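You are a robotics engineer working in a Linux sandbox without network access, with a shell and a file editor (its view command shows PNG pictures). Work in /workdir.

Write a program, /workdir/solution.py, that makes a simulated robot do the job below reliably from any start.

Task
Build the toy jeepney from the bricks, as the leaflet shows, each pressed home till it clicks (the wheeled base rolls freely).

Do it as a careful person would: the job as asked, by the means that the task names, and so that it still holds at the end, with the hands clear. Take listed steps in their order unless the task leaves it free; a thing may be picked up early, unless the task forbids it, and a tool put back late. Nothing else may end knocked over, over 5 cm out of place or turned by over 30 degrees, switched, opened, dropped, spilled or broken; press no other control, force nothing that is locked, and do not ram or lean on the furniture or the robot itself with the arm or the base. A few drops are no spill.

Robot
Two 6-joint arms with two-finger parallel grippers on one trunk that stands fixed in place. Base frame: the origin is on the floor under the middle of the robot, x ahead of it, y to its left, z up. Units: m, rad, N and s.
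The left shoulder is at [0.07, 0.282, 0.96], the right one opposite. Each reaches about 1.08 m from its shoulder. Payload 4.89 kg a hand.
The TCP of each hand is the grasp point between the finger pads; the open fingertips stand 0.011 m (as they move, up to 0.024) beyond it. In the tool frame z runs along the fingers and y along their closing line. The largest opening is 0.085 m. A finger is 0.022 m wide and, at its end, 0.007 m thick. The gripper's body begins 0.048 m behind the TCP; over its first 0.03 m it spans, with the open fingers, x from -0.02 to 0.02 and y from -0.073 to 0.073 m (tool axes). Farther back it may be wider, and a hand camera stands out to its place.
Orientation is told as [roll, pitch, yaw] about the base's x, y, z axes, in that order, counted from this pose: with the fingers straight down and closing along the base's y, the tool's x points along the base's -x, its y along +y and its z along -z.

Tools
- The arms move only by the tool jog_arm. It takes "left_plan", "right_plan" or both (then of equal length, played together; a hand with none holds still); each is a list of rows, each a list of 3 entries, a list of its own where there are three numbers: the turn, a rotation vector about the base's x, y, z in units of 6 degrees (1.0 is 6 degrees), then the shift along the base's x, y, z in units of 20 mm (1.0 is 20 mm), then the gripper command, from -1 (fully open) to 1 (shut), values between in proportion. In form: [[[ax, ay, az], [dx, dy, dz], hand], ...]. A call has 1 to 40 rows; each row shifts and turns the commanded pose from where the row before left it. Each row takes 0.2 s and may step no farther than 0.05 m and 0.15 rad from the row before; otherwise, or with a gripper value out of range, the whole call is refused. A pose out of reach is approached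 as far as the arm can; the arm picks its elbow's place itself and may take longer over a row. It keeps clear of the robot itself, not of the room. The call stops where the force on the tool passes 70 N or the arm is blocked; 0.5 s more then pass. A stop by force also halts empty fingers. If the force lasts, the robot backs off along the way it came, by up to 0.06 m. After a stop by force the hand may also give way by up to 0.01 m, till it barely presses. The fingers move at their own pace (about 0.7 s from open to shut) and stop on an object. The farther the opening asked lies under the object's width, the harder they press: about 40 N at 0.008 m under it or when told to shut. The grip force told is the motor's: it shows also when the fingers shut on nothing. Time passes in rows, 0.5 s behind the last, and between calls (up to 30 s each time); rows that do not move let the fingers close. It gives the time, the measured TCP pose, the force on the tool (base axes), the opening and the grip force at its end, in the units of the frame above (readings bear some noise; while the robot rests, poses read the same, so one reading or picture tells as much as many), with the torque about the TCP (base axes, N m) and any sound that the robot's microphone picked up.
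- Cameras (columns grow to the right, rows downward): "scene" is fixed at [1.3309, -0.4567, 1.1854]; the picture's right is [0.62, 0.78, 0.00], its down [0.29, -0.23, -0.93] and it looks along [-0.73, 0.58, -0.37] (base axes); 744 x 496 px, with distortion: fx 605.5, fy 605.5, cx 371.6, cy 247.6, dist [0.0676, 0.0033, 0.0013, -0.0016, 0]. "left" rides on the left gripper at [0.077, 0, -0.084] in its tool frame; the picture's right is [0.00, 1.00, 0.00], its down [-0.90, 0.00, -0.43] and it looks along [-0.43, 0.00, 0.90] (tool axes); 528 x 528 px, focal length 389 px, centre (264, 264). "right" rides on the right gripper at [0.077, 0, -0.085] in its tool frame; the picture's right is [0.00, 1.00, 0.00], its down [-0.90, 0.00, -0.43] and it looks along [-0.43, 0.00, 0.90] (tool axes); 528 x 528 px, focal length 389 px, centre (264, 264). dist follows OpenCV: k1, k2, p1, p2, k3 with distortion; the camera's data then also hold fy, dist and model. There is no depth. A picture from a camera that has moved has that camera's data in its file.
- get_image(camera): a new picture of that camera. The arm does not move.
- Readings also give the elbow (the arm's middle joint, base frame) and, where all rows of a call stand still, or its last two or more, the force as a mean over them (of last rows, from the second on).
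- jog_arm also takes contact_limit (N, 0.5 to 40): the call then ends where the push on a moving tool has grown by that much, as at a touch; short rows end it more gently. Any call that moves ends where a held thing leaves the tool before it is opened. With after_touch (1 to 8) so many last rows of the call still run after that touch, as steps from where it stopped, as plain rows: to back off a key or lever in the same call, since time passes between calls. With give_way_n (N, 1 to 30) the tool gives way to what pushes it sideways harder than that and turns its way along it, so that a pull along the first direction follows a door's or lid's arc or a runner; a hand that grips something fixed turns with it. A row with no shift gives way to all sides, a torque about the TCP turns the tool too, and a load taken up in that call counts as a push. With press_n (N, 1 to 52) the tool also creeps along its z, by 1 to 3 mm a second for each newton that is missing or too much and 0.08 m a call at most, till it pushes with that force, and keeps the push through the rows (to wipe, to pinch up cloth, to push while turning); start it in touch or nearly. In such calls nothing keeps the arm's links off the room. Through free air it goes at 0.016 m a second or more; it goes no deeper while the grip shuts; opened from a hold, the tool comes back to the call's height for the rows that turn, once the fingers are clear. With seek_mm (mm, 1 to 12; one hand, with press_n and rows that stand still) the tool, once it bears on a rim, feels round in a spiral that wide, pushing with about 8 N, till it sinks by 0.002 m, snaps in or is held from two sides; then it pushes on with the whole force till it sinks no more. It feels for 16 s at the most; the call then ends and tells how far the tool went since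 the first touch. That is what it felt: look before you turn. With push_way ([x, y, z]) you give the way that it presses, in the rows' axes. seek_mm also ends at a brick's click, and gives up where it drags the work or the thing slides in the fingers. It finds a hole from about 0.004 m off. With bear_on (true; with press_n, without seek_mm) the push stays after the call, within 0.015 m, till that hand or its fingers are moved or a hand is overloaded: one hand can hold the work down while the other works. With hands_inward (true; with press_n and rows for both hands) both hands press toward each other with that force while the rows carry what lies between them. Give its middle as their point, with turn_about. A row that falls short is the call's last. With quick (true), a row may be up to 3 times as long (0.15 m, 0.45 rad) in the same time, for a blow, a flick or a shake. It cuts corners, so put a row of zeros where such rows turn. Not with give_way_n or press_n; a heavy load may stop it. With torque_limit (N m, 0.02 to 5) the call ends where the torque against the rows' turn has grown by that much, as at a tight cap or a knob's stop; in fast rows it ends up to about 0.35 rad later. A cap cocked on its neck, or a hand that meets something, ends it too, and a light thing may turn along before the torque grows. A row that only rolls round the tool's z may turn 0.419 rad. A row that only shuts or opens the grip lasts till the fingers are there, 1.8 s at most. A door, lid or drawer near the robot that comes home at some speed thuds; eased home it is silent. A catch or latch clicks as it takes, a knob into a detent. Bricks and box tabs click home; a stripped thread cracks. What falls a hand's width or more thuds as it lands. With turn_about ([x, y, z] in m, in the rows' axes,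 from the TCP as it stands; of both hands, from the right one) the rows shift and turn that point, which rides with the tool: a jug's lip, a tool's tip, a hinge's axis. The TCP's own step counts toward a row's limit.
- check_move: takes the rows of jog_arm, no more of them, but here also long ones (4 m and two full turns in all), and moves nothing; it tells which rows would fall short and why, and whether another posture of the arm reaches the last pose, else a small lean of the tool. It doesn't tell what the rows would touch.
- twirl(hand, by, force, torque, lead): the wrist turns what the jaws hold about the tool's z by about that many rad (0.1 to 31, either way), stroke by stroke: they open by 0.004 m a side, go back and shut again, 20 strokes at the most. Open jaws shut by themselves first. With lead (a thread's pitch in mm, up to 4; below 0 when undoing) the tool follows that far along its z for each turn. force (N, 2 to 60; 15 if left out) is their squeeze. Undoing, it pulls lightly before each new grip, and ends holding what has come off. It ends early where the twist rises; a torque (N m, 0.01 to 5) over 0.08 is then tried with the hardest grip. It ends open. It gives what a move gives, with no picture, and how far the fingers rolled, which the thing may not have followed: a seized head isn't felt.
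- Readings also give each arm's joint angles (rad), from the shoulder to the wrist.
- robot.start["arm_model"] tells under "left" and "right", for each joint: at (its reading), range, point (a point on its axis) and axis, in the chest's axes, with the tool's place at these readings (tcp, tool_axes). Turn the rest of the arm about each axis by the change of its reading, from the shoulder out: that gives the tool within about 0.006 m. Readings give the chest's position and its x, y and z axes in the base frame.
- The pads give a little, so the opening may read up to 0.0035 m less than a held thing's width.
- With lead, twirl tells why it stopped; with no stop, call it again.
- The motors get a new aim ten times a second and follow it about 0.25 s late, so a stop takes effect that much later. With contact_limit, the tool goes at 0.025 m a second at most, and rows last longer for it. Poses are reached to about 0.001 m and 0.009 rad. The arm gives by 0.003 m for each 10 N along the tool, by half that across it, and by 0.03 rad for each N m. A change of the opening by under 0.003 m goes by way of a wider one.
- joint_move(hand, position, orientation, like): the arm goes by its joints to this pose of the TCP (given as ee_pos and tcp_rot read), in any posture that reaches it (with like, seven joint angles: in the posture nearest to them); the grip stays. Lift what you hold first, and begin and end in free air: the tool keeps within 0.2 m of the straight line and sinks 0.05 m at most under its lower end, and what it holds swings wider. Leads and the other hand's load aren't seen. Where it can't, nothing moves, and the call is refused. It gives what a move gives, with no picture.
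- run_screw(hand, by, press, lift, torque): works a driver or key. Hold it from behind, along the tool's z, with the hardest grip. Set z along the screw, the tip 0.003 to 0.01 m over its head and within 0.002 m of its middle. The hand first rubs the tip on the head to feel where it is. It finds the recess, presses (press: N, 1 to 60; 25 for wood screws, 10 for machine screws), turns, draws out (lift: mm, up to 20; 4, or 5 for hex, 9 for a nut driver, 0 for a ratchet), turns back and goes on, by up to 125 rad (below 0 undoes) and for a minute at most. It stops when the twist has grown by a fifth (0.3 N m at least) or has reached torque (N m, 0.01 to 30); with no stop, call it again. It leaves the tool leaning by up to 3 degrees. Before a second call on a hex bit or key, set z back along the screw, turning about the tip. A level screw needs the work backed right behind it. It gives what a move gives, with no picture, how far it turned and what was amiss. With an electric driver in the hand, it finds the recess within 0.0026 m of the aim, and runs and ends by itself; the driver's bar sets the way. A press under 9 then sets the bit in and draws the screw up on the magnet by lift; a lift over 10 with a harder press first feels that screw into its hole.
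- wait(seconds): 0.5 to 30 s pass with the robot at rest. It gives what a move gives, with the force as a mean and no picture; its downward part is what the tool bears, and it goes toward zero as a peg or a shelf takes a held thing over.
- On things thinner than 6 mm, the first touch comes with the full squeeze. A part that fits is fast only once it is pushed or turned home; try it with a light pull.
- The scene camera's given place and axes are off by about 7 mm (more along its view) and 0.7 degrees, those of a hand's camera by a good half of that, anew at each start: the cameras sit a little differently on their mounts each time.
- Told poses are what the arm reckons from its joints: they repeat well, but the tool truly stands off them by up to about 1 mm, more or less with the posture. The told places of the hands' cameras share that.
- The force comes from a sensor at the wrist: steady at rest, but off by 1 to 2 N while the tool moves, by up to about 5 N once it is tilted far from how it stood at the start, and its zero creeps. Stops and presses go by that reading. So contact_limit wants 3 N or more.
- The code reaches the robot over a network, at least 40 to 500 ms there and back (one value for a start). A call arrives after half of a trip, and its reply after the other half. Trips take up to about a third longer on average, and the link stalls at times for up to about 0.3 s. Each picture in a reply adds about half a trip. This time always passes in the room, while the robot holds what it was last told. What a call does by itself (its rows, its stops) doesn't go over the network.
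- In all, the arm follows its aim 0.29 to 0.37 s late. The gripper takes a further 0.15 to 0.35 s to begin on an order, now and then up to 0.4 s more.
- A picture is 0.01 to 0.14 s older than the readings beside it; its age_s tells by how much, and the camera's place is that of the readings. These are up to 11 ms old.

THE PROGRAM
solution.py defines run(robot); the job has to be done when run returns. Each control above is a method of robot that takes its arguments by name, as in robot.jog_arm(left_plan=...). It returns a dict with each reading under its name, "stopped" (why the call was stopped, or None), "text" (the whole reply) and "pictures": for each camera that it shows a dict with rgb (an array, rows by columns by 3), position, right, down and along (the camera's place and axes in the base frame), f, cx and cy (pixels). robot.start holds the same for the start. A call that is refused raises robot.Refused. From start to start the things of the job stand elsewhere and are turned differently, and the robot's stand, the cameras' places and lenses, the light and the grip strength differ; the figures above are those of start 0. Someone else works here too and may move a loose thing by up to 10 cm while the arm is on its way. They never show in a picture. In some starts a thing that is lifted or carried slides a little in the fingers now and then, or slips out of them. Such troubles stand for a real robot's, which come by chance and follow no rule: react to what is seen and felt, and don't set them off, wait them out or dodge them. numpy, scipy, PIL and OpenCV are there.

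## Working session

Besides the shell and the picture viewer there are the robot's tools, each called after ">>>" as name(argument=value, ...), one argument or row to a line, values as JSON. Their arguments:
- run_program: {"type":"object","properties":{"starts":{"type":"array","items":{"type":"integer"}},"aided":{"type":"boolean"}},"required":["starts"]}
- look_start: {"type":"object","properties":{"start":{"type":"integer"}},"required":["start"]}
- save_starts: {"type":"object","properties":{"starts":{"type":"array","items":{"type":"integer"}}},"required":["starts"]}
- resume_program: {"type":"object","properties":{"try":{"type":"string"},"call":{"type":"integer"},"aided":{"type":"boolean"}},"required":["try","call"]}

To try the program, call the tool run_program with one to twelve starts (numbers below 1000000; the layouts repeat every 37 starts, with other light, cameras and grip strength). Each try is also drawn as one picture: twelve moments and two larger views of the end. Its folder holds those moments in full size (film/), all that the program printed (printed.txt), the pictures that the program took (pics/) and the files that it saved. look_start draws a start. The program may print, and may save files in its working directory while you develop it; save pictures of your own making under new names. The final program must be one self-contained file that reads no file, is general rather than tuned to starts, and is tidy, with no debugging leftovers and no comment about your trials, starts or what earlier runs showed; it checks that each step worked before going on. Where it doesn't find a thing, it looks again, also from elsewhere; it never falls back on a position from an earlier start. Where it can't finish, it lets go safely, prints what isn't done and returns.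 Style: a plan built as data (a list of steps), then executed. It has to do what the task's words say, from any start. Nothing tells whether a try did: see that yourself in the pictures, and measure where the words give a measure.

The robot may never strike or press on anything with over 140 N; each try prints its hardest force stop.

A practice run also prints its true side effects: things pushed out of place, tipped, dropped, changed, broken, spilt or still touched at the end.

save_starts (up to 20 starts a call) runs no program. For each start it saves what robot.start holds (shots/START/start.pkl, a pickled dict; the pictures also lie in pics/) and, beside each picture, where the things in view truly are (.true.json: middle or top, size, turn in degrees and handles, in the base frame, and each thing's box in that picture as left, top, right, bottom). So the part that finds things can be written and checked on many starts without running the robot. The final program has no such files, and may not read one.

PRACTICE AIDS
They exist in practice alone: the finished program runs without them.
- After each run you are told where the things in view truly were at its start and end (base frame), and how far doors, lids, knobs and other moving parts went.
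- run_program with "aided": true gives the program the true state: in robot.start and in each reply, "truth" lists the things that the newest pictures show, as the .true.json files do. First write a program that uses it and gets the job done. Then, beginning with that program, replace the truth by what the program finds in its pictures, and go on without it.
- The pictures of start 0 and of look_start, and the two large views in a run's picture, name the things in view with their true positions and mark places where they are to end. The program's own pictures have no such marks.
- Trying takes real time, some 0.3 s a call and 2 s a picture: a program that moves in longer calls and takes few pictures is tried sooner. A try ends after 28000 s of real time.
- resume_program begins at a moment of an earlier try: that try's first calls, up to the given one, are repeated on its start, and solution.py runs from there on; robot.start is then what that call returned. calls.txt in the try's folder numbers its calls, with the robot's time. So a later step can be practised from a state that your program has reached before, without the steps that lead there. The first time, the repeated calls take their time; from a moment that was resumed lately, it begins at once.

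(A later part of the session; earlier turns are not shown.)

```bash
cd /workdir && sleep 3; sed -n 1011,1420p solution.py
```

```text
                return [T for a, b in legs for T in hand.arm.path(a, b, step) + [b] * (b is not goal)]
        return None

    def viewpoints(self, hand, target, distance, opening=MAX_OPENING):
        """Tool poses from which the hand's camera looks at the target, as (pose, direction of sight)."""
        fingers = finger_points(opening)
        outward = np.arctan2(*(target - hand.arm.origin)[1::-1])
        for lean, turn in itertools.product((0.4, 0.7, 0.95), np.arange(-2.4, 2.5, 0.6)):
            T = hand_down((0, 0, 0), outward + turn) @ pose(rotvec=(0, 0.33 - lean, 0))
            sight = T[:3, :3] @ unit(CAMERA_ON_TOOL[:3, :3] @ [0, -0.11, 1])
            T[:3, 3] = target - distance * sight - T[:3, :3] @ CAMERA_ON_TOOL[:3, 3]
            if self.passable(hand, [T], fingers, 0.02):
                yield T, sight


# ---------------------------------------------------------------- finding the parts

# Stages of a fit, and spreads (of shift and turn) of what is believed before it.
COARSE = (("outline", 0.008), ("outline", 0.004), ("outline", 0.003))
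FINE = (("outline", 0.002), ("edges", 0.0015), ("edges", 0.001), ("edges", 0.0007))
LEVEL = (0.02, 0.02, 0.0003, 0.002, 0.002, 0.5)
STIFF = (0.02, 0.02, 0.002, 0.08, 0.08, 0.5)
SETTLED = (0.002, 0.002, 0.0003, 0.003, 0.003, 0.03)
LOOSE = (0.01, 0.01, 0.005, 0.3, 0.3, 0.3)
WEAK_SCORE, FAIR_SCORE, SURE_SCORE = 0.7, 1.1, 1.35
POOR_SUPPORT, FAIR_SUPPORT, GOOD_SUPPORT = 0.35, 0.45, 0.7


def evidence(view, colour, room, known):
    """The view's map of a colour, blank where the fingers, the backdrop or known bodies account for the picture."""
    image = view.colour(colour) * view.free
    if set(colour.split()) & set(GREY_LIGHTNESS):
        image[room.backdrop(view) & (image > 0)] = 0
    known = [member for body in known for member in body.members]
    for other in {body.shape.colour for body in known}:
        covered = view.outline([apply(body.pose, corners) for body in known for corners in body.shape.hulls
                                if body.shape.colour == other and view.shows(body, 150)])
        image[(cv2.dilate(covered, np.ones((5, 5))) > 0) & (view.colour(other) > -0.3)] = 0
    return image


def overlap(body, images):
    """The share of the body's outline and of the colour round it that the two have in common."""
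    common = differing = 0
    for view, image in images.items():
        if view.shows(body):
            scale = view.focal / np.linalg.norm(body.middle - view.camera[:3, 3])
            rim = int(0.008 * scale)
            pixels = view.project(apply(body.pose, body.shape.corners))
            (left, top), (right, bottom) = np.clip([pixels.min(axis=0) - rim, pixels.max(axis=0) + rim + 1],
                                                   0, len(image)).astype(int)
            if right > left and bottom > top:
                patch = image[top:bottom, left:right]
                mask = view.outline([apply(body.pose, c) for c in body.shape.hulls])[top:bottom, left:right]
                inside = patch[mask > 0]
                around = patch[cv2.dilate(mask, np.ones((2 * rim + 1,) * 2)) > mask]
                common += inside.clip(0).sum() / scale
                differing += (around.clip(0).sum() - inside.clip(None, 0).sum() + 0.08 * np.sum(inside == 0)) / scale
    return common / (common + differing + 1e-3)


def edge_support(body, views, hiders):
    """For each visible edge point of the body, how well it lies on an edge in the picture."""
    support = [np.zeros(1)]
    for view in views:
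        if view.shows(body):
            seen = Sighting(body, view, hiders, fine=view.is_close(body))
            reach = max(0.0006 * seen.scale, 1.0)
            if seen.match_edges(reach):
                support.append(seen.weights * np.exp(-0.5 * (seen.offsets / reach) ** 2))
    return np.concatenate(support)


def track(body, view, belief, hiders, twists):
    """Follows a body that may have shifted by about one of the twists; returns how well it then lies on the picture."""
    hiders = [other for other in hiders if other is not body]

    def attempt(twist, stages):
        trial = Body(body.shape, belief.pose)
        nudge(trial, (np.reshape(twist, (2, 3)) @ belief.frame[:3, :3].T).ravel())
        fit({trial: Belief(trial.pose, belief.spreads, belief.frame)}, [view], stages, hiders)
        trial.score = edge_support(trial, [view], hiders).mean()
        return trial

    best = attempt(np.zeros(6), FINE[1:])
    if best.score < GOOD_SUPPORT:
        trials = [attempt(sign * np.array(twist), stages) for twist in twists for sign in (1, -1)
                  for stages in (FINE[1:], COARSE + FINE)]
        best = max([best] + [trial for trial in trials if trial.score > best.score + 0.04], key=lambda b: b.score)
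    body.pose = best.pose
    return best.score


def spots(images, size, low, high):
    """Places in the box from low to high where the views agree on a blob of this size, best first."""
    step = 0.004
    grid = np.stack(np.meshgrid(*map(np.arange, low, high, (step, step, 0.008)), indexing="ij"), -1)
    total, count = np.zeros(grid.shape[:3]), np.zeros(grid.shape[:3])
    for view, image in images.items():
        value, seen = view.lookup(image, view.project(grid))
        total += seen * np.where(value > 0, np.sqrt(value.clip(0)), value / 2)
        count += seen & (value != 0)
    votes = (total / (count + 0.7)).clip(0) ** 2
    blob = [ndimage.gaussian_filter(votes, (k * size / step, k * size / step, 0.5), mode="nearest") for k in (1, 2.5)]
    blob = blob[0] - 0.8 * blob[1]
    peaks = np.argwhere((blob == ndimage.maximum_filter(blob, (7, 7, 99))) & (blob > 0.03))
    for i, j, k in sorted(peaks, key=lambda peak: -blob[tuple(peak)]):
        layer = ndimage.gaussian_filter(votes[..., k], 1)
        regions = ndimage.label(layer > 0.4 * layer[i, j])[0]
        cells = grid[..., k, :][regions == regions[i, j]]
        yield cells[np.linalg.norm(cells - grid[i, j, k], axis=1) < 0.1].mean(axis=0), grid[i, j, k]


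def resting_poses(shape):
    """The ways the shape can lie, each as a list of its turns about the vertical."""
    tumbles = [(0, 0, 0)]
    if BASE.colour not in shape.colour:
        tumbles += [(2, 0, 0), (1, 0, 0)]
        tumbles += [(0, 1, 0)] * (shape.turns < 4) + [(-1, 0, 0), (0, -1, 0)] * (shape.turns < 2)
    for tumble in tumbles:
        span = 2 * np.pi / (1 if 1 in np.abs(tumble) else shape.turns)
        rest = pose(rotvec=np.multiply(tumble, np.pi / 2)) @ pose(-shape.middle)
        rest[2, 3] -= apply(rest, shape.corners)[:, 2].min()
        yield [flat(0, 0, 0, yaw) @ rest for yaw in np.arange(0, span - 0.01, np.pi / 10)]


def refine(body, images, room, known):
    """Fits all six freedoms of the body, lays it level if that is how it rests, and rates the result."""
    fit({body: Belief(body.pose, LOOSE)}, images, FINE, known)
    if body.shape is ROUND and tilt_of(body.pose) > 0.7:
        body.pose = body.pose @ flat(0, 0, 0, np.arctan2(body.pose[2, 1], body.pose[2, 0]))
    lean = lean_of(body.pose)
    level = Body(body.shape, body.pose)
    nudge(level, np.r_[0, 0, 0, lean])
    corners = apply(level.pose, body.shape.corners)
    margins = room.mat_margin(corners)
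    gap = (MAT_Z if margins.max() > 0.003 else TABLE_Z) - corners[:, 2].min()
    astride = margins.min() < 0.003 and margins.max() > -0.003
    if np.linalg.norm(lean) < (0.04 if astride else 0.2) and abs(gap) < (0.002 if astride else 0.006):
        body.pose = shifted(level.pose, gap * Z_AXIS)
        fit({body: Belief(body.pose, LEVEL)}, images, FINE[1:], known)
    support = edge_support(body, images, known)
    body.score = overlap(body, images) + support.mean()
    return body.score + 0.25 * np.log(len(support)) + 0.05 * body.pose[2, 2] - min(40 * room.misfit(body), 0.25)


def shortlist(bodies, count, spread):
    """The best few upright and the best few tumbled guesses for each shape."""
    bodies = sorted(bodies, key=lambda body: -body.score)
    groups = {}
    for body in bodies:
        if body.score >= bodies[0].score - spread:
            groups.setdefault((body.shape, body.pose[2, 2] > 0.7), []).append(body)
    return [body for group in groups.values() for body in group[:count]]


def identify(places, shapes, images, room, known):
    """The shape and pose that best explain the blob at these places."""
    images = dict(sorted(((view, image) for view, image in images.items()
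                          if view.lookup(view.free, view.project(places[0]))[1]),
                         key=lambda item: np.linalg.norm(item[0].camera[:3, 3] - places[0]))[:4])
    sight = sum(unit(places[0] - view.camera[:3, 3]) for view in images) - 1e-3 * Z_AXIS

    def toward(spot, point):
        """The level shift that takes the point onto the line of sight through the spot."""
        return spot + sight * (point[2] - spot[2]) / sight[2] - point

    def rated(shape, T):
        return Body(shape, T, overlap(Body(shape, T), images) + 0.04 * T[2, 2])

    guesses = []
    for spot in places[:1 + (np.linalg.norm(places[0] - places[-1]) > 0.008)]:
        low = spot * [1, 1, 0] + (MAT_Z + 0.01) * Z_AXIS
        raised = spot[2] > MAT_Z + DECK_H + 0.008 and BASE.colour not in shapes[0].colour
        floors = [pose(spot - 0.01 * Z_AXIS)] if raised else room.floors(low + toward(spot, low))
        for floor, shape in itertools.product(floors, shapes):
            for turns in resting_poses(shape):
                bodies = [rated(shape, shifted(floor @ T, toward(spot, apply(floor @ T, shape.middle)))) for T in turns]
                scores = np.array([body.score for body in bodies])
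                peaks = np.flatnonzero(scores == ndimage.maximum_filter1d(scores, 3, mode="wrap"))
                guesses += [bodies[k] for k in peaks[np.argsort(-scores[peaks])[:4]]]
    fitted = []
    for body in shortlist(guesses, 7, 0.3):
        fit({body: Belief(body.pose, STIFF)}, images, COARSE, known)
        fitted.append(max((rated(body.shape, body.pose @ pose((hop, 0, 0))) for hop in (0, PITCH, -PITCH)),
                          key=lambda body: body.score))
    best = max(shortlist(fitted, 4, 0.15), key=lambda body: refine(body, images, room, known))
    # A long part may have come to rest some way off along its length.
    hops = (0, PITCH / 2, -PITCH / 2) if best.score < SURE_SCORE + 0.1 else ()
    trials = [Body(best.shape, best.pose @ pose((hop, 0, 0))) for hop in hops]
    for trial in trials:
        fit({trial: Belief(trial.pose, STIFF)}, images, COARSE[1:], known)
    return max([best] + trials, key=lambda body: refine(body, images, room, known))


def detect(views, wanted, room, low, high):
    """Adds to the room what the views show, in the box from low to high, in the colours of the wanted shapes."""
    found = []
    for colour in dict.fromkeys(shape.colour for shape in wanted):
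        shapes = [shape for shape in dict.fromkeys(SHAPES + wanted) if shape.colour == colour]
        size = min(np.sqrt(shape.size[0] * shape.size[1]) for shape in shapes) / 3
        count = sum(shape.colour == colour for shape in wanted)
        sure, tried = 0, []
        while sure < count and len(tried) < count + 4:
            images = {view: evidence(view, colour, room, room.bodies) for view in views}
            places = next((places for places in spots(images, size, low, high) if room.may_hold_part(places[0])
                           and all(np.linalg.norm(places[1] - other) > 0.012 for other in tried)), None)
            if places is None:
                break
            tried.append(places[1])
            body = identify(places, shapes, images, room, room.bodies)
            if body.score > WEAK_SCORE and all(np.linalg.norm(body.middle - b.middle) > 0.012 for b in room.bodies):
                found.append(body)
                room.bodies.append(body)
                sure += body.score > SURE_SCORE
    return found


# ---------------------------------------------------------------- the leaflet's plan

@dataclass(frozen=True)
class Grip:
    """How a part is held while it is pressed on, in the part's own axes."""
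    heading: float
    width: float
    tip_height: float
    aside: float = 0.0

    def tools(self):
        """The tool's pose on the part, with the camera on the one side and on the other."""
        position = (0, self.aside, self.tip_height + tip_length(self.width))
        return [hand_down(position, self.heading + flip) for flip in (0, np.pi)]


def by_ends(shape, tip_height=0.007, aside=0.0):
    return Grip(np.pi / 2, shape.size[0], tip_height, aside)


def by_sides(shape, tip_height=0.007):
    return Grip(0.0, shape.size[1], tip_height)


BY_STUDS = Grip(0.0, PITCH + 2 * STUD_R, PLATE_H - 0.0004)


@dataclass(frozen=True)
class Step:
    """One part: the studs it covers, its height over the deck and its grips.

    away points from its neighbour, and bearing from its middle to the studs that carry it.  gentle is for
    a grip in which a finger would wedge between the neighbour's studs if the part were pressed home in it.
    """
    shape: Shape
    columns: tuple
    rows: tuple
    level: float
    grips: tuple
    away: tuple = (0, 0)
    bearing: tuple = (0, 0)
    gentle: bool = False

    @property
    def slot(self):
        crosswise = np.ptp(self.rows) > np.ptp(self.columns)
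        return flat((np.mean(self.columns) - 3.5) * PITCH, (np.mean(self.rows) - 1.5) * PITCH,
                    DECK_H + self.level, crosswise * np.pi / 2)

    def tips_on_top(self, tool):
        """The tool's pose on the car with its shut fingers on the studs of this part."""
        T = flat(*self.bearing) @ self.slot @ tool
        return shifted(T, (self.shape.size[2] + STUD_H + tip_length(0) - tool[2, 3]) * Z_AXIS)

    @property
    def studs(self):
        return (np.ptp(self.columns) + 1) * (np.ptp(self.rows) + 1)

    @property
    def force(self):
        """The hardest press that the part's studs can need; more could tip the car and shoot it away."""
        return 8 if self.studs == 1 else 26 if self.studs <= 4 else 45


# Columns run from the rear (0) to the front (7), rows from the right (0) to the left (3).
ROOF = 3 * BRICK_H + PLATE_H
PLAN = [
    Step(RED_LONG, (0, 3), (0, 1), 0, (by_ends(RED_LONG), by_sides(RED_LONG))),
    Step(RED_LONG, (0, 3), (2, 3), 0, (by_ends(RED_LONG),), away=(0, 1)),
    Step(BLUE_LONG, (4, 5), (0, 3), 0, (by_ends(BLUE_LONG),), away=(1, 0)),
    Step(GREEN_SQUARE, (6, 7), (1, 2), 0, (by_sides(GREEN_SQUARE),), away=(1, 0)),
    Step(ROUND, (7, 7), (0, 0), 0, (by_ends(ROUND, aside=-0.005),), away=(0, -1)),
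    Step(ROUND, (7, 7), (3, 3), 0, (by_ends(ROUND, aside=0.005),), away=(0, 1)),
    Step(SLOPE, (6, 7), (1, 2), BRICK_H, (by_sides(SLOPE),), bearing=(-0.006, 0)),
    Step(WINDOW, (0, 3), (0, 0), BRICK_H, (by_ends(WINDOW, 0.014),)),
    Step(WINDOW, (0, 3), (3, 3), BRICK_H, (by_ends(WINDOW, 0.014),)),
    Step(WINDOW, (5, 5), (0, 3), BRICK_H, (by_ends(WINDOW, 0.014),), away=(-1, 0)),
    Step(PLATE, (0, 5), (0, 1), 3 * BRICK_H, (BY_STUDS,), bearing=(0.002, -0.002)),
    Step(PLATE, (0, 5), (2, 3), 3 * BRICK_H, (BY_STUDS,), away=(0, 1), bearing=(0.002, 0.002), gentle=True),
    Step(ORANGE_SQUARE, (1, 2), (1, 2), ROOF, (by_sides(ORANGE_SQUARE), by_ends(ORANGE_SQUARE))),
    Step(RED_SHORT, (5, 5), (1, 2), ROOF, (by_ends(RED_SHORT),)),
]


@functools.cache
def car_shape(count):
    """The base with the parts of the first so many steps on it."""
    members = [(BASE, np.eye(4))] + [(step.shape, step.slot) for step in PLAN[:count]]
    height = max(T[2, 3] + shape.size[2] for shape, T in members)
    car = Shape("jeepney", " ".join(dict.fromkeys(shape.colour for shape, _ in members)), (*BASE.size[:2], height), 1)
    for shape, T in members:
        car.add_shape(shape, T)
    car.members = members
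    return car


# ---------------------------------------------------------------- choosing hands and grips

CARRY_Z = MAT_Z + 0.052
GROUND_GAP = 0.0013
CREEP = 0.012
SPARE_OPENINGS = (0.016, 0.010, 0.005)
PITCHES = np.radians([0, 15, -15, 25, -25, 32, -32, 38, -38, 44, -44, 50, -50, 56, -56])
PAD = np.stack(np.meshgrid(np.linspace(-0.011, 0.011, 12), [0], np.linspace(-0.026, 0, 14)), -1).reshape(-1, 3)


@dataclass
class Move:
    """Takes a body from start to goal (None: its place on the car), with the tool at this pose on it."""
    hand: Hand
    body: Body
    start: np.ndarray
    tool: np.ndarray
    width: float
    opening: float
    cost: float
    goal: np.ndarray = None


def way_up(T):
    """The steepest direction in which open fingers can leave what stands between them."""
    return unit(Z_AXIS - T[:3, 1] * T[2, 1])


def tumble_rank(T):
    """0 for a part that stands upright, 1 for one on its side, 2 for one on its studs."""
    return round(tilt_of(T) / (np.pi / 2))


def closing_lines(shape, P):
    """The level directions in which the fingers can close on a shape at P, each with its width there."""
    R, size = P[:3, :3], shape.size
    if shape is ROUND and tumble_rank(P) == 1:
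        lines = [(unit(np.cross(R[:, 2], Z_AXIS)), size[0]), (R[:, 2], size[2] + STUD_H)]
    elif shape is ROUND:
        lines = [(R @ (np.cos(a), np.sin(a), 0), size[0]) for a in np.arange(12) * np.pi / 12]
    else:
        lines = zip(R.T, size + (0, 0, STUD_H))
    return [(axis, width) for axis, width in lines if abs(axis[2]) < 0.6 and width < 0.07]


class Planner:
    """Works out the next move that brings a part toward its place."""

    def __init__(self, room, hands, car):
        self.room, self.hands, self.car = room, hands, car

    def reaches(self, hand, T, stretch=MAX_STRETCH - 0.003, roll=MAX_ROLL - 0.04):
        _, needed_stretch, needed_roll, _ = hand.arm.solve(T)
        return (needed_stretch < stretch and abs(needed_roll) < roll
                and all(self.room.arm_fits(hand, shifted(T, height * way_up(T)), 0.002) for height in (0, 0.05)))

    def opening_for(self, hand, T, width, body):
        """The widest useful opening with which the fingers can come down to T round the body, or None."""
        if self.reaches(hand, T) and self.room.ground_gap(apply(T, finger_points(width))) > 0.6 * GROUND_GAP:
            for spare in SPARE_OPENINGS:
                points = apply(T, finger_points(width + spare))
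                if all(self.room.ground_gap(points + height * way_up(T)) > 0.0003
                       and self.room.body_gap(points + height * way_up(T), [body]) > 0.002
                       for height in (0, 0.012, 0.03)):
                    return width + spare
        return None

    def mounts(self, step, car_pose):
        """The hands and grips with which the step's part can be pressed on, as (hand, tool, width, cost)."""
        found = []
        for hand, (rank, grip) in itertools.product(self.hands, enumerate(step.grips)):
            for tool in grip.tools():
                T = car_pose @ step.slot @ tool
                if self.reaches(hand, T, 0.785, 2.8):
                    camera_side = (step.slot @ tool)[:2, 0] @ step.away
                    found.append((hand, tool, grip.width, rank + hand.arm.solve(T)[1] - 0.25 * camera_side))
        return found

    def direct(self, body, P, mounts):
        """The best move that takes the body from P straight to the car, or None."""
        moves = []
        for turn, (hand, tool, width, cost) in itertools.product(range(body.shape.turns), mounts):
            start = P @ flat(0, 0, 0, 2 * np.pi * turn / body.shape.turns)
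            opening = tumble_rank(start) == 0 and self.opening_for(hand, start @ tool, width, body)
            if opening:
                moves.append(Move(hand, body, start, tool, width, opening,
                                  cost + self.strain(hand, start @ tool, opening - width)))
        return min(moves, key=lambda move: move.cost, default=None)

    def strain(self, hand, T, spare):
        """What speaks against a grip at T: joints near their limits, little room, or that it went wrong before."""
        _, stretch, roll, _ = hand.arm.solve(T)
        return (0.05 * abs(roll) + max(abs(roll) - 2.7, 0) + 12 * max(stretch - 0.76, 0) - 70 * spare
                + 0.7 * times_in(self.room.mishaps, hand, T))

    def grip_at(self, shape, P, lie, axis, width, pitch, end):
```

```bash
cd /workdir && sleep 3; sed -n 1421,1775p solution.py
```

```text
        """The tool's pose for closing along axis on a shape at P, and how much of the pads then touches it.

        The fingers keep clear of the ground, also once the shape is turned as in lie.  They take
        it by the middle (end 0) or toward one of its ends (1 or -1).
        """
        up, later_up = unit(Z_AXIS - axis * axis[2]), P[:3, :3] @ lie[2, :3]
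        along = np.cross(axis, up)
        T = np.eye(4)
        T[:3, :3] = np.c_[-along, axis, -up] @ pose(rotvec=(0, pitch, 0))[:3, :3]
        corners, middle = apply(P, shape.corners), apply(P, shape.middle)
        middle += axis * ((corners @ axis).min() + np.ptp(corners @ axis) / 2 - middle @ axis)
        middle += end * 0.3 * np.ptp(corners @ along) * along
        raised = max(corners[:, 2].max() - 0.045 - middle[2], 0)
        T[:3, 3] = middle + raised * up - T[:3, 2] * (tip_length(width) - 0.008)
        for centring in (1, 1, 0):
            T = shifted(T, max(GROUND_GAP - self.room.ground_gap(apply(T, finger_points(width))), 0) * up)
            sunk = (corners @ later_up).min() - (apply(T, finger_points(width)) @ later_up).min()
            T = shifted(T, max(GROUND_GAP + sunk, 0) * later_up)
            pad = apply(T, PAD + tip_length(width) * Z_AXIS)
            touching = box_distance(pad, P @ pose(shape.middle), shape.size / 2) < 0
            if touching.sum() < 6:
                return None, 0
            T = shifted(T, centring * along * (along @ (middle - pad[touching].mean(axis=0))))
        return T, touching.sum()

    def loose_grips(self, body, P, rank):
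        """The ways to take the body up at P and turn it to this tumble rank; each goal tells how it then lies."""
        for (axis, width), sign, quarters in itertools.product(closing_lines(body.shape, P), (1, -1), (0, 1, -1)):
            lie = levelled(turned(P, quarters * np.pi / 2 * sign * axis))
            if tumble_rank(lie) != rank or (quarters and rank == tumble_rank(P)):
                continue
            for pitch, end in itertools.product(PITCHES[np.abs(PITCHES + quarters * np.pi / 2) < 1.03], (0, 1, -1)):
                end_helps = end * pitch > 0.6 or pitch == 0 and 0.06 < body.shape.size[0] < 0.1
                if end and (not end_helps or quarters or body.shape is ROUND):
                    continue
                T, contact = self.grip_at(body.shape, P, lie, sign * axis, width, pitch, end)
                for hand in self.hands if contact else ():
                    opening = self.opening_for(hand, T, width, body)
                    if opening:
                        cost = pitch ** 2 + (pitch + quarters * np.pi / 2) ** 2 + 10 / contact + 0.3 * abs(end)
                        yield Move(hand, body, P, inverse(P) @ T, width, opening,
                                   cost + self.strain(hand, T, opening - width), lie)

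    def free_spots(self, body, shun):
        """Places on the mat with room for the body, the handiest first."""
        radius = np.linalg.norm(body.shape.size[:2]) / 2
        grid = apply(self.room.mat, np.stack(np.meshgrid(np.arange(-0.28, 0.29, 0.02), np.arange(-0.14, 0.15, 0.02),
                                                         [MAT_SIZE[2] + 0.005]), -1).reshape(-1, 3))
        gaps = np.min([box_distance(grid, *box) for box in [self.room.leaflet_box] + [
            box for other in self.room.bodies if other is not body for box in other.boxes]], axis=0) - radius
        reach = np.min([np.linalg.norm(grid - hand.arm.origin, axis=1) for hand in self.hands], axis=0)
        cost = (np.linalg.norm(grid - body.middle, axis=1) + 3 * np.maximum(reach - 0.8, 0)
                - 8 * np.minimum(gaps, 0.03) - 4 * np.minimum(self.room.mat_margin(grid) - radius, 0.04))
        usable = (gaps > -0.3 * radius) & (self.room.mat_margin(grid) > 0.6 * radius + 0.015)
        for point in shun:
            usable &= np.linalg.norm(grid - point, axis=1) > radius + 0.07
        chosen = []
        for spot in grid[usable][np.argsort(cost[usable])]:
            if all(np.linalg.norm(spot - other) > 0.035 for other in chosen):
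                chosen.append(spot)
        return np.reshape(chosen, (-1, 3))

    def set_downs(self, move, spot):
        """The poses in which the move can leave its body standing free at the spot, the least turned first."""
        body = move.body
        for yaw in sorted(np.arange(-8, 8) * np.pi / 8, key=abs):
            P = turned(move.goal, yaw * Z_AXIS)
            bottom = apply(P, body.shape.corners)[:, 2].min()
            P = shifted(P, np.r_[(spot - apply(P, body.shape.middle))[:2], MAT_Z - bottom])
            if self.reaches(move.hand, P @ move.tool, 0.80, 2.9):
                points = apply(P, body.shape.points[::5])
                if (self.room.mat_margin(points).min() > 0.012 and self.room.body_gap(points, [body]) > 0.012
                        and self.opening_for(move.hand, P @ move.tool, move.width + 0.004, body)):
                    yield P

    def relay(self, body, rank, suits=lambda P: True, shun=()):
        """The best move that sets the body down on the mat, with this tumble rank, at a pose that suits; or None."""
        moves = sorted(self.loose_grips(body, body.pose, rank), key=lambda move: move.cost)[:8]
        tries = 0
        for spots in np.split(self.free_spots(body, shun), [2, 6, 15]):
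            for move, spot in itertools.product(moves, spots):
                for goal in self.set_downs(move, spot):
                    if suits(goal):
                        move.goal = goal
                        return move
                    tries += 1
                    if tries > 400:
                        return None
        return None

    def clearing(self, body, near, possible):
        """A move that takes away a loose body near the point, so that something becomes possible; or None."""
        others = sorted((other for other in self.room.bodies if other not in (body, self.car)),
                        key=lambda other: np.linalg.norm(other.middle - near))
        for count, other in enumerate(others[:6]):
            with self.room.supposing(others[:count + 1]):
                if not possible():
                    continue

            def helps(P):
                with self.room.supposing(others[:count + 1], [Body(other.shape, P)]):
                    return possible()

            return self.relay(other, tumble_rank(other.pose), helps, [near, self.car.middle])
        return None

    def site_suits(self, P, steps):
        """Whether a car at P stands level, and the hands can press on the parts of all these steps."""
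        margins, drift = self.room.mat_margin(apply(P, WHEELS)), 0.005 + 0.001 * len(steps)
        return ((margins.min() > drift or margins.max() < -drift) and tilt_of(P) < 0.03
                and all(self.mounts(step, P) for step in steps))

    def for_car(self, steps):
        """A move toward having the car where these steps can be built on it, or None."""
        def move():
            return self.relay(self.car, 0, lambda P: self.site_suits(P, steps))

        return move() or self.clearing(self.car, self.car.middle, move)

    def can_take(self, body, P, gone=(), added=()):
        """Whether a hand could take the body up at P, if the room were without some bodies and with others."""
        with self.room.supposing(gone, added):
            return next(self.loose_grips(body, P, tumble_rank(P)), None) is not None

    def for_safety(self):
        """A move that takes in a part which teeters on the mat's edge and could topple off the table; or None."""
        for body in sorted(self.room.bodies, key=lambda body: -body.middle[2]):
            on_narrow_side = body.middle[2] - MAT_Z > body.shape.size.min() / 2 + 0.001
            at_brink = self.room.mat_margin(body.middle) < 0.007 and self.room.table_margin(body.middle) < 0.05
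            move = body is not self.car and on_narrow_side and at_brink and self.relay(body, tumble_rank(body.pose))
            if move:
                return move
        return None

    def for_later(self, due):
        """A move that takes a part out of the way before the car, which grows and creeps, shuts it in; or None."""
        for body in self.room.bodies:
            if body not in (due, self.car) and np.linalg.norm(body.middle - self.car.middle) < 0.2:
                grown = car_shape(max((k for k, step in enumerate(PLAN) if step.shape is body.shape), default=0))
                cars = [Body(grown, self.car.pose @ flat(creep, 0)) for creep in (-CREEP, CREEP)]

                def within_reach(P):
                    return self.can_take(body, P, self.room.bodies, cars)

                move = not within_reach(body.pose) and self.relay(body, tumble_rank(body.pose), within_reach)
                if move:
                    return move
        return None

    def for_part(self, body, steps):
        """A move toward having the body in the place of the first of these steps, or None."""
        step = steps[0]

        def free_mounts():
            return [(hand, tool, width, cost) for hand, tool, width, cost in self.mounts(step, self.car.pose)
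                    if self.room.body_gap(apply(self.car.pose @ step.slot @ tool, finger_points(width + 0.008)),
                                          [self.car, body]) > 0.003]

        def goes_on(P):
            """Whether the body can go on from P: to the car, or at least to standing more upright."""
            if tumble_rank(P) == 0:
                return self.direct(body, P, mounts)
            return any(True for move in self.loose_grips(body, P, tumble_rank(P) - 1)
                       for _ in self.set_downs(move, apply(P, body.shape.middle)))

        def frees_it(P):
            return self.site_suits(P, steps) and self.can_take(body, body.pose, [self.car], [Body(self.car.shape, P)])

        mounts, rank = free_mounts(), tumble_rank(body.pose)
        if not mounts:
            return self.clearing(body, apply(self.car.pose, step.slot[:3, 3]), free_mounts)
        return (self.direct(body, body.pose, mounts)
                or rank and (self.relay(body, rank - 1, goes_on) or self.relay(body, rank - 1))
                or self.relay(body, rank, goes_on)
                or self.clearing(body, body.middle, lambda: self.can_take(body, body.pose))
                or not self.can_take(body, body.pose) and self.relay(self.car, 0, frees_it))


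# ---------------------------------------------------------------- looking round

OVERVIEW = {"left": (((0.45, 0.25, 1.10), 0.0), ((0.65, 0.10, 1.10), 0.87)),
            "right": (((0.50, -0.05, 1.10), 0.52), ((0.78, -0.12, 1.08), 0.35))}
PARKED = {"left": hand_down((0.40, 0.45, 1.12)), "right": hand_down((0.40, -0.45, 1.12))}
# Places to look at, in the mat's axes, and from how far.
SWEEPS = (([(x, 0) for x in (-0.3, -0.1, 0.1, 0.3)], 0.38),
          (list(itertools.product((-0.4, -0.2, 0, 0.2, 0.4), (-0.14, 0.1))), 0.27))


class Scout:
    """Moves the hands through free air, takes pictures and keeps the room up to date."""

    def __init__(self, robot):
        self.ears = Ears()
        self.hands = [Hand(robot, side, self.ears) for side in PARKED]
        self.room = self.car = None

    def hands_near(self, point):
        return sorted(self.hands, key=lambda hand: np.linalg.norm(point[:2] - hand.arm.origin[:2]))

    def park(self, hand):
        if separation(hand.aim, PARKED[hand.side])[0] > 0.02:
            self.travel(hand, PARKED[hand.side])

    def travel(self, hand, goal, opening=None):
        """Takes the tool to the goal round everything known, with the other hand out of the way."""
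        points = np.vstack([finger_points(hand.width), finger_points(opening or hand.width), hand.load])
        poses = self.room.route(hand, hand.aim, goal, points, 0.025 if hand.held else 0.04)
        if poses is None:
            raise Trouble("there is no free way for the arm")
        for other in self.hands:
            if other is not hand and goal is not PARKED[hand.side]:
                self.park(other)
        stopped = hand.follow(poses + [goal], opening)
        if stopped or separation(hand.pose, goal)[0] > 0.006:
            if separation(hand.pose, goal)[0] > 0.006:
                self.room.barred.append((hand, goal))
            raise Trouble("the arm did not arrive")

    def look(self, hand, target, distance, count, earlier=()):
        """Pictures of the target from steep directions that differ from each other and from earlier views."""
        options, views = list(self.room.viewpoints(hand, target, distance)) if count > 0 else [], []

        def merit(option):
            T, sight = option
            novelty = min([np.linalg.norm(sight - unit(target - view.camera[:3, 3])) for view in [*earlier, *views]]
                          + [0.6])
            return 2 * novelty - sight[2] - 0.1 * abs(hand.arm.solve(T)[2] - hand.arm.solve(hand.aim)[2])

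        barred = len(self.room.barred)
        while options and len(views) < count and len(self.room.barred) < barred + 2:
            options.sort(key=merit)
            with contextlib.suppress(Trouble):
                self.travel(hand, options.pop()[0], MAX_OPENING)
                views.append(hand.picture())
        return views

    def views_of(self, target, distance, count, earlier=()):
        """Pictures of the target by the nearer hand; failing that by the other one, or from farther off."""
        views = []
        for farther, hand in itertools.product((0, 0.06, 0.13), self.hands_near(target)):
            views += self.look(hand, target, distance + farther, count - len(views), [*earlier, *views])
        return views

    def sweep(self, places, distance, earlier=()):
        """Two pictures of each of these places, given in the mat's axes."""
        targets = [apply(self.room.mat, (x, y, 0.01)) for x, y in places]
        return [view for target in sorted(targets, key=lambda target: -target[1])
                for view in self.views_of(target, distance, 2, earlier)]

    def search(self, views, shapes):
        corners = apply(self.room.mat, corners_of((-0.5, -0.32, 0.006), (0.5, 0.3, 0.04)))
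        return detect(views, shapes, self.room, corners.min(axis=0), corners.max(axis=0))

    def confirm(self, found, shape=None):
        """Inspects the found bodies that are in doubt or of this shape; returns one of the shape that is there."""
        closer = [self.inspect(body) for body in sorted(found, key=lambda body: -body.score)
                  if body.score < SURE_SCORE or shape and body.shape.colour == shape.colour]
        return next((body for body in closer if body and body.shape is shape), None)

    def seek(self, shape, near=None, also=()):
        """Finds and inspects one more body of this shape: near the point where it was, or anywhere on the table."""
        views = []
        for distance in (0.3, 0.24) if near is not None else ():
            target = np.r_[near[:2], MAT_Z + 0.02]
            views += self.views_of(target, distance, 3, views)
            on_car = self.car in self.room.bodies and np.linalg.norm(target - self.car.middle) < 0.13
            low, high = target - (0.15, 0.15, 0.023), target + (0.15, 0.15, 0.02 + on_car * self.car.shape.size[2])
            body = self.confirm(detect(views, [shape], self.room, low, high), shape)
            if body:
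                return body
        for places, distance in SWEEPS:
            views += self.sweep(places, distance, views)
            body = self.confirm(self.search(views, also if shape in also else [shape, *also]), shape)
            if body:
                return body
        raise DeadEnd(f"the {shape.name} is nowhere to be seen")

    def inspect(self, body):
        """Looks at the body from close by; returns what stands there now, or None."""
        room, colour = self.room, body.shape.colour
        shapes = [shape for shape in SHAPES if shape.colour == colour] or [body.shape]
        views, best = [], body
        for count in (2, 1):
            views += self.views_of(body.middle, 0.17 + 0.2 * (body.shape.size[2] - 0.02), count, views)
            with room.supposing([other for other in room.bodies if other is body or other.score < FAIR_SCORE]):
                images = {view: evidence(view, colour, room, room.bodies) for view in views}
                options = [Body(best.shape, best.pose), identify([best.middle], shapes, images, room, room.bodies)]
                best = max(options, key=lambda option: refine(option, images, room, room.bodies))
            if not 0.9 < best.score < SURE_SCORE + 0.1:
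                break
        room.bodies.remove(body)
        if best.score < FAIR_SCORE:
            return None
        room.bodies.append(best)
        return best

    def find_car(self):
        """Makes sure of where the car stands; a part that lay on it is taken to have gone along."""
        before = self.car.pose
        car = self.car in self.room.bodies and self.inspect(self.car) or self.seek(self.car.shape, self.car.middle)
        self.room.bodies = [body for body in self.room.bodies if body is car or body.shape is not car.shape]
        self.car = car
        for body in self.room.bodies:
            if body is not car and box_distance(body.middle, before @ pose((0, 0, 0.08)), (0.064, 0.032, 0.045)) < 0:
                body.pose = car.pose @ inverse(before) @ body.pose

    def find_room(self):
        """Finds the mat and the leaflet from high above."""
        views = []
        for hand in self.hands:
            hand.line(hand_down((*hand.aim[:2, 3], 1.11)))
        for hand in reversed(self.hands):
            for other in self.hands:
                if other is not hand:
                    other.line(PARKED[other.side])
            for position, yaw in OVERVIEW[hand.side]:
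                hand.line(hand_down(position, yaw))
                views.append(hand.picture())
        mat = find_mat(views)[1]
        self.room = Room(mat, find_leaflet(views, mat)[1])
        for hand in self.hands:
            hand.mat_colour = colour_of_mat([view for view in views if view.hand is hand], mat)
        return views

    def calibrate(self, base, far):
        """Sets the mount of each hand's camera right on the base; returns whether its pictures then agree."""
        on_mat = self.room.mat_margin(apply(base.pose, BASE.corners)).min() > 0.005
        if on_mat:
            base.pose = flat(*base.pose[:2, 3], MAT_Z, yaw_of(base.pose))
        spreads = np.array(LEVEL if on_mat else STIFF)
        for hand in self.hands_near(base.middle):
            close = self.look(hand, base.middle, 0.19, 4)
            views = close + [view for view in far if view.hand is hand]
            fit({base: Belief(base.pose, spreads)}, views, COARSE + 2 * FINE, (), [hand])
            if any(edge_support(base, [view], []).mean() < FAIR_SUPPORT for view in close):
                hand.mount = np.eye(4)
                return False
            # The other arm reckons the same place a little differently.
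            spreads = np.minimum(spreads, SETTLED)
        return True

    def survey(self):
        """Finds the base, sets the cameras right on it, and then finds the other parts."""
        views = self.find_room()
        for places, distance in 2 * SWEEPS:
            views += self.sweep(places, distance)
            self.room.bodies = sorted(self.search(views, [BASE]), key=lambda body: body.score)[-1:]
            if self.room.bodies and self.calibrate(self.room.bodies[0], views):
                break
            views, self.room.bodies = [], []
        else:
            raise DeadEnd(f"the {BASE.name} is nowhere to be seen")
        self.car = self.room.bodies[0]
        self.car.score = SURE_SCORE
        for hand in self.hands:
```

>>> run_program(
  starts=[2001,2004,2007,2010,2013,2016],
  aided=false,
)

```text
start 2001: the program ran to its end; ended at 1120 s after 541 calls; force stops 0; side effects: none; picture: runs/035_start2001/film.png
truly, at the start (base frame, m): dark grey wheeled base middle [0.618, 0.085, 0.747], turned -103.0 degrees; red two-by-four brick middle [1.038, -0.071, 0.732], turned -12.0 degrees; red two-by-four brick middle [0.967, -0.039, 0.741], turned 95.0 degrees; blue two-by-four brick middle [0.736, 0.044, 0.741], turned 154.0 degrees; green two-by-two brick middle [0.374, 0.168, 0.741], turned 75.0 degrees; yellow round brick middle [0.764, 0.119, 0.741], turned 89.0 degrees; yellow round brick middle [0.67, -0.015, 0.741], turned 26.0 degrees; green two-by-two sloped brick middle [0.596, -0.048, 0.741], turned 121.0 degrees; white one-by-four window frame middle [0.876, 0.075, 0.75], turned -18.0 degrees; white one-by-four window frame middle [0.312, -0.057, 0.741], turned -75.0 degrees; white one-by-four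 window frame middle [0.448, 0.124, 0.75], turned 65.0 degrees; yellow two-by-six building plate middle [0.317, 0.041, 0.73], turned 129.0 degrees; yellow two-by-six building plate middle [0.696, -0.101, 0.734], turned 29.0 degrees; orange two-by-two brick middle [0.607, -0.124, 0.737], turned -12.0 degrees; red one-by-two brick middle [0.519, 0.198, 0.741], turned 20.0 degrees; jeepney leaflet middle [0.675, 0.327, 0.853], turned 2.0 degrees
truly, at the end (base frame, m): dark grey wheeled base middle [0.619, 0.083, 0.747], turned -105.0 degrees; red two-by-four brick middle [0.595, 0.056, 0.773], turned 75.0 degrees; red two-by-four brick middle [0.626, 0.048, 0.773], turned 75.0 degrees; blue two-by-four brick middle [0.623, 0.098, 0.773], turned -15.0 degrees; green two-by-two brick middle [0.631, 0.129, 0.773], turned -105.0 degrees; yellow round brick middle [0.61, 0.143, 0.773], turned 37.0 degrees; green two-by-two sloped brick middle [0.631, 0.129, 0.792], turned 75.0 degrees; white one-by-four window frame middle [0.625, 0.106, 0.802], turned -15.0 degrees; white one-by-four window frame middle [0.588, 0.058, 0.802], turned -105.0 degrees; white one-by-four window frame middle [0.634, 0.046, 0.802], turned 75.0 degrees; yellow two-by-six building plate middle [0.6, 0.071, 0.824], turned 75.0 degrees; yellow two-by-six building plate middle [0.63, 0.063, 0.824], turned -105.0 degrees; orange two-by-two brick middle [0.611, 0.052, 0.837], turned -105.0 degrees; red one-by-two brick middle [0.625, 0.106, 0.837], turned 165.0 degrees; jeepney leaflet middle [0.675, 0.327, 0.853], turned 2.0 degrees
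truly, parts that move: toy wheel turns from 0 (shut) to 360 (open) degrees: 0 at the start, -14.8 to 16 on the way, 13.9 at the end
The jeepney is built.

start 2004: the program ran to its end; ended at 1411 s after 774 calls; force stops 0; side effects: none; picture: runs/035_start2004/film.png
truly, at the start (base frame, m): dark grey wheeled base middle [0.648, 0.106, 0.747], turned 12.0 degrees; red two-by-four brick middle [1.047, 0.063, 0.732], turned -119.0 degrees; red two-by-four brick middle [0.786, 0.234, 0.741], turned 93.0 degrees; blue two-by-four brick middle [0.777, 0.086, 0.741], turned -73.0 degrees; green two-by-two brick middle [0.308, 0.07, 0.732], turned 70.0 degrees; yellow round brick middle [0.831, 0.233, 0.741], turned 106.0 degrees; yellow round brick middle [0.76, 0.176, 0.741], turned 12.0 degrees; green two-by-two sloped brick middle [0.393, 0.199, 0.741], turned 23.0 degrees; white one-by-four window frame middle [0.963, 0.153, 0.75], turned 157.0 degrees; white one-by-four window frame middle [0.317, -0.005, 0.741], turned 129.0 degrees; white one-by-four window frame middle [0.321, 0.205, 0.741], turned -179.0 degrees; yellow two-by-six building plate middle [0.488, 0.22, 0.734], turned -126.0 degrees; yellow two-by-six building plate middle [0.503, 0.0, 0.734], turned 171.0 degrees; orange two-by-two brick middle [0.623, 0.224, 0.741], turned 128.0 degrees; red one-by-two brick middle [0.329, 0.147, 0.728], turned 87.0 degrees; toy wheel middle [0.592, 0.135, 0.743], turned to -0.0 degrees (shut 0.0, open 360.0)
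truly, at the end (base frame, m): dark grey wheeled base middle [0.678, 0.11, 0.747], turned 12.0 degrees; red two-by-four brick middle [0.644, 0.119, 0.773], turned -168.0 degrees; red two-by-four brick middle [0.65, 0.088, 0.773], turned 12.0 degrees; blue two-by-four brick middle [0.694, 0.114, 0.773], turned 102.0 degrees; green two-by-two brick middle [0.725, 0.12, 0.773], turned -78.0 degrees; yellow round brick middle [0.728, 0.145, 0.773], turned 10.0 degrees; yellow round brick middle [0.738, 0.099, 0.773], turned 115.0 degrees; green two-by-two sloped brick middle [0.725, 0.12, 0.792], turned 12.0 degrees; white one-by-four window frame middle [0.652, 0.08, 0.802], turned 12.0 degrees; white one-by-four window frame middle [0.642, 0.127, 0.802], turned 12.0 degrees; white one-by-four window frame middle [0.702, 0.115, 0.802], turned 102.0 degrees; yellow two-by-six building plate middle [0.659, 0.122, 0.824], turned -168.0 degrees; yellow two-by-six building plate middle [0.666, 0.091, 0.824], turned -168.0 degrees; orange two-by-two brick middle [0.647, 0.103, 0.837], turned 102.0 degrees; red one-by-two brick middle [0.702, 0.115, 0.837], turned -77.0 degrees; jeepney leaflet middle [0.698, 0.449, 0.853], turned 1.0 degrees
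truly, parts that move: toy wheel turns from 0 (shut) to 360 (open) degrees: -0 at the start, -0.3 to 130.6 on the way, 130.3 at the end
The jeepney is built.

start 2007: the program ran to its end; ended at 1455 s after 724 calls; force stops 0; side effects: none; picture: runs/035_start2007/film.png
truly, at the start (base frame, m): dark grey wheeled base middle [0.57, 0.198, 0.747], turned 178.0 degrees; red two-by-four brick middle [0.856, -0.054, 0.741], turned -117.0 degrees; red two-by-four brick middle [0.908, 0.174, 0.741], turned -4.0 degrees; blue two-by-four brick middle [0.785, 0.223, 0.741], turned -72.0 degrees; green two-by-two brick middle [0.871, 0.057, 0.741], turned -67.0 degrees; yellow round brick middle [0.845, 0.008, 0.741], turned -167.0 degrees; yellow round brick middle [0.981, -0.01, 0.741], turned -14.0 degrees; green two-by-two sloped brick middle [0.478, -0.054, 0.741], turned 107.0 degrees; white one-by-four window frame middle [0.777, 0.082, 0.75], turned 87.0 degrees; white one-by-four window frame middle [0.364, 0.239, 0.741], turned 56.0 degrees; white one-by-four window frame middle [0.724, 0.03, 0.75], turned 128.0 degrees; yellow two-by-six building plate middle [0.375, -0.016, 0.731], turned 46.0 degrees; yellow two-by-six building plate middle [0.661, -0.056, 0.734], turned -6.0 degrees; orange two-by-two brick middle [0.398, 0.083, 0.739], turned -35.0 degrees; red one-by-two brick middle [0.452, 0.228, 0.741], turned 4.0 degrees; jeepney leaflet middle [0.722, 0.376, 0.853], turned -1.0 degrees
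truly, at the end (base frame, m): dark grey wheeled base middle [0.594, 0.142, 0.747], turned 178.0 degrees; red two-by-four brick middle [0.561, 0.127, 0.773], turned 178.0 degrees; red two-by-four brick middle [0.563, 0.159, 0.773], turned -2.0 degrees; blue two-by-four brick middle [0.61, 0.142, 0.773], turned -92.0 degrees; green two-by-two brick middle [0.642, 0.14, 0.773], turned -92.0 degrees; yellow round brick middle [0.649, 0.116, 0.773], turned -47.0 degrees; yellow round brick middle [0.651, 0.164, 0.773], turned -154.0 degrees; green two-by-two sloped brick middle [0.642, 0.14, 0.792], turned -2.0 degrees; white one-by-four window frame middle [0.618, 0.141, 0.802], turned 88.0 degrees; white one-by-four window frame middle [0.563, 0.167, 0.802], turned -2.0 degrees; white one-by-four window frame middle [0.561, 0.119, 0.801], turned -2.0 degrees; yellow two-by-six building plate middle [0.579, 0.159, 0.824], turned 178.0 degrees; yellow two-by-six building plate middle [0.577, 0.127, 0.824], turned -2.0 degrees; orange two-by-two brick middle [0.562, 0.143, 0.837], turned -2.0 degrees; red one-by-two brick middle [0.618, 0.141, 0.837], turned 88.0 degrees
truly, parts that move: toy wheel turns from 0 (shut) to 360 (open) degrees: 0 at the start, -107 to 1.2 on the way, -81.7 at the end
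The jeepney is built.

start 2010: the program ran to its end; ended at 1055 s after 554 calls; force stops 0; side effects: none; picture: runs/035_start2010/film.png
truly, at the start (base frame, m): dark grey wheeled base middle [0.79, 0.074, 0.747], turned -41.0 degrees; red two-by-four brick middle [0.767, -0.167, 0.741], turned 134.0 degrees; red two-by-four brick middle [0.957, -0.296, 0.732], turned 87.0 degrees; blue two-by-four brick middle [0.764, -0.25, 0.741], turned -88.0 degrees; green two-by-two brick middle [0.748, -0.055, 0.741], turned 6.0 degrees; yellow round brick middle [0.557, -0.075, 0.741], turned -71.0 degrees; yellow round brick middle [0.678, -0.076, 0.741], turned 92.0 degrees; green two-by-two sloped brick middle [0.571, 0.278, 0.741], turned -97.0 degrees; white one-by-four window frame middle [0.877, -0.171, 0.75], turned 14.0 degrees; white one-by-four window frame middle [0.476, 0.122, 0.75], turned 50.0 degrees; white one-by-four window frame middle [0.569, 0.17, 0.75], turned -146.0 degrees; yellow two-by-six building plate middle [0.47, 0.251, 0.725], turned -139.0 degrees; yellow two-by-six building plate middle [0.631, -0.125, 0.734], turned 145.0 degrees; orange two-by-two brick middle [0.583, 0.096, 0.741], turned -38.0 degrees; red one-by-two brick middle [0.389, 0.133, 0.732], turned 44.0 degrees; toy wheel middle [0.779, 0.137, 0.743], turned to -0.0 degrees (shut 0.0, open 360.0)
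truly, at the end (base frame, m): dark grey wheeled base middle [0.721, 0.051, 0.747], turned -40.0 degrees; red two-by-four brick middle [0.756, 0.043, 0.773], turned 140.0 degrees; red two-by-four brick middle [0.735, 0.019, 0.773], turned 140.0 degrees; blue two-by-four brick middle [0.708, 0.062, 0.773], turned -130.0 degrees; green two-by-two brick middle [0.684, 0.082, 0.773], turned 50.0 degrees; yellow round brick middle [0.662, 0.069, 0.773], turned 21.0 degrees; yellow round brick middle [0.693, 0.106, 0.773], turned -12.0 degrees; green two-by-two sloped brick middle [0.684, 0.082, 0.792], turned 140.0 degrees; white one-by-four window frame middle [0.73, 0.012, 0.801], turned 140.0 degrees; white one-by-four window frame middle [0.702, 0.067, 0.802], turned -130.0 degrees; white one-by-four window frame middle [0.761, 0.049, 0.802], turned -40.0 degrees; yellow two-by-six building plate middle [0.723, 0.029, 0.824], turned -40.0 degrees; yellow two-by-six building plate middle [0.743, 0.053, 0.824], turned 140.0 degrees; orange two-by-two brick middle [0.745, 0.031, 0.837], turned -40.0 degrees; red one-by-two brick middle [0.702, 0.067, 0.837], turned 50.0 degrees
truly, parts that move: toy wheel turns from 0 (shut) to 360 (open) degrees: -0 at the start, -6.3 to 64.4 on the way, 64.4 at the end
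The jeepney is built.

start 2013: the program ran to its end; ended at 1106 s after 497 calls; force stops 0; side effects: none; picture: runs/035_start2013/film.png
truly, at the start (base frame, m): dark grey wheeled base middle [0.615, 0.006, 0.747], turned 7.0 degrees; red two-by-four brick middle [0.807, -0.223, 0.741], turned -159.0 degrees; red two-by-four brick middle [0.922, -0.253, 0.741], turned -152.0 degrees; blue two-by-four brick middle [0.682, -0.217, 0.741], turned -120.0 degrees; green two-by-two brick middle [0.811, -0.115, 0.741], turned 43.0 degrees; yellow round brick middle [0.902, -0.397, 0.732], turned 131.0 degrees; yellow round brick middle [0.829, -0.053, 0.741], turned 146.0 degrees; green two-by-two sloped brick middle [0.694, -0.127, 0.741], turned -26.0 degrees; white one-by-four window frame middle [0.888, -0.17, 0.75], turned 89.0 degrees; white one-by-four window frame middle [0.478, -0.023, 0.75], turned -44.0 degrees; white one-by-four window frame middle [0.607, -0.171, 0.75], turned 75.0 degrees; yellow two-by-six building plate middle [0.516, 0.102, 0.734], turned -95.0 degrees; yellow two-by-six building plate middle [0.373, 0.05, 0.731], turned 153.0 degrees; orange two-by-two brick middle [0.793, -0.021, 0.741], turned -39.0 degrees; red one-by-two brick middle [0.567, -0.099, 0.741], turned -66.0 degrees; toy wheel middle [0.562, 0.04, 0.743], turned to -0.0 degrees (shut 0.0, open 360.0)
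truly, at the end (base frame, m): dark grey wheeled base middle [0.638, 0.008, 0.747], turned 7.0 degrees; red two-by-four brick middle [0.608, -0.011, 0.773], turned -173.0 degrees; red two-by-four brick middle [0.605, 0.021, 0.773], turned -174.0 degrees; blue two-by-four brick middle [0.654, 0.01, 0.773], turned 97.0 degrees; green two-by-two brick middle [0.686, 0.014, 0.773], turned 7.0 degrees; yellow round brick middle [0.697, -0.009, 0.773], turned -118.0 degrees; green two-by-two sloped brick middle [0.686, 0.014, 0.792], turned 6.0 degrees; white one-by-four window frame middle [0.662, 0.011, 0.802], turned 97.0 degrees; white one-by-four window frame middle [0.609, -0.019, 0.802], turned 7.0 degrees; white one-by-four window frame middle [0.604, 0.029, 0.802], turned 6.0 degrees; yellow two-by-six building plate middle [0.624, -0.009, 0.824], turned -173.0 degrees; yellow two-by-six building plate middle [0.621, 0.023, 0.824], turned -174.0 degrees; orange two-by-two brick middle [0.606, 0.005, 0.837], turned 7.0 degrees; red one-by-two brick middle [0.662, 0.011, 0.837], turned -84.0 degrees
truly, parts that move: toy wheel turns from 0 (shut) to 360 (open) degrees: -0 at the start, -7.4 to 105 on the way, 78.5 at the end
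The jeepney is built.

start 2016: the program ran to its end; ended at 1447 s after 772 calls; force stops 0; side effects: none; picture: runs/035_start2016/film.png
truly, at the start (base frame, m): dark grey wheeled base middle [0.712, -0.017, 0.747], turned 59.0 degrees; red two-by-four brick middle [0.649, 0.22, 0.741], turned -29.0 degrees; red two-by-four brick middle [0.918, 0.166, 0.741], turned 75.0 degrees; blue two-by-four brick middle [0.764, 0.122, 0.741], turned 174.0 degrees; green two-by-two brick middle [0.615, 0.14, 0.741], turned 169.0 degrees; yellow round brick middle [0.823, -0.022, 0.741], turned -177.0 degrees; yellow round brick middle [0.928, 0.074, 0.741], turned 165.0 degrees; green two-by-two sloped brick middle [0.532, 0.228, 0.741], turned 99.0 degrees; white one-by-four window frame middle [0.998, 0.034, 0.75], turned 89.0 degrees; white one-by-four window frame middle [0.475, 0.072, 0.75], turned -76.0 degrees; white one-by-four window frame middle [0.423, -0.057, 0.75], turned -47.0 degrees; yellow two-by-six building plate middle [0.44, 0.221, 0.734], turned -75.0 degrees; yellow two-by-six building plate middle [0.364, 0.124, 0.725], turned -75.0 degrees; orange two-by-two brick middle [0.568, 0.001, 0.741], turned -89.0 degrees; red one-by-two brick middle [0.576, 0.076, 0.741], turned -73.0 degrees; jeepney leaflet middle [0.709, 0.373, 0.853], turned 1.0 degrees
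truly, at the end (base frame, m): dark grey wheeled base middle [0.685, 0.049, 0.747], turned 58.0 degrees; red two-by-four brick middle [0.682, 0.014, 0.773], turned -122.0 degrees; red two-by-four brick middle [0.654, 0.03, 0.773], turned 58.0 degrees; blue two-by-four brick middle [0.693, 0.063, 0.773], turned 148.0 degrees; green two-by-two brick middle [0.71, 0.09, 0.773], turned 58.0 degrees; yellow round brick middle [0.735, 0.084, 0.773], turned -51.0 degrees; yellow round brick middle [0.694, 0.11, 0.773], turned 140.0 degrees; green two-by-two sloped brick middle [0.71, 0.09, 0.792], turned 59.0 degrees; white one-by-four window frame middle [0.697, 0.07, 0.802], turned -32.0 degrees; white one-by-four window frame middle [0.689, 0.009, 0.802], turned -122.0 degrees; white one-by-four window frame middle [0.648, 0.035, 0.802], turned 59.0 degrees; yellow two-by-six building plate middle [0.69, 0.027, 0.824], turned -121.0 degrees; yellow two-by-six building plate middle [0.663, 0.044, 0.824], turned -122.0 degrees; orange two-by-two brick middle [0.668, 0.022, 0.837], turned -32.0 degrees; red one-by-two brick middle [0.697, 0.07, 0.837], turned -32.0 degrees
truly, parts that move: toy wheel turns from 0 (shut) to 360 (open) degrees: -0 at the start, -1.2 to 54.3 on the way, 38 at the end
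The jeepney is built.
```

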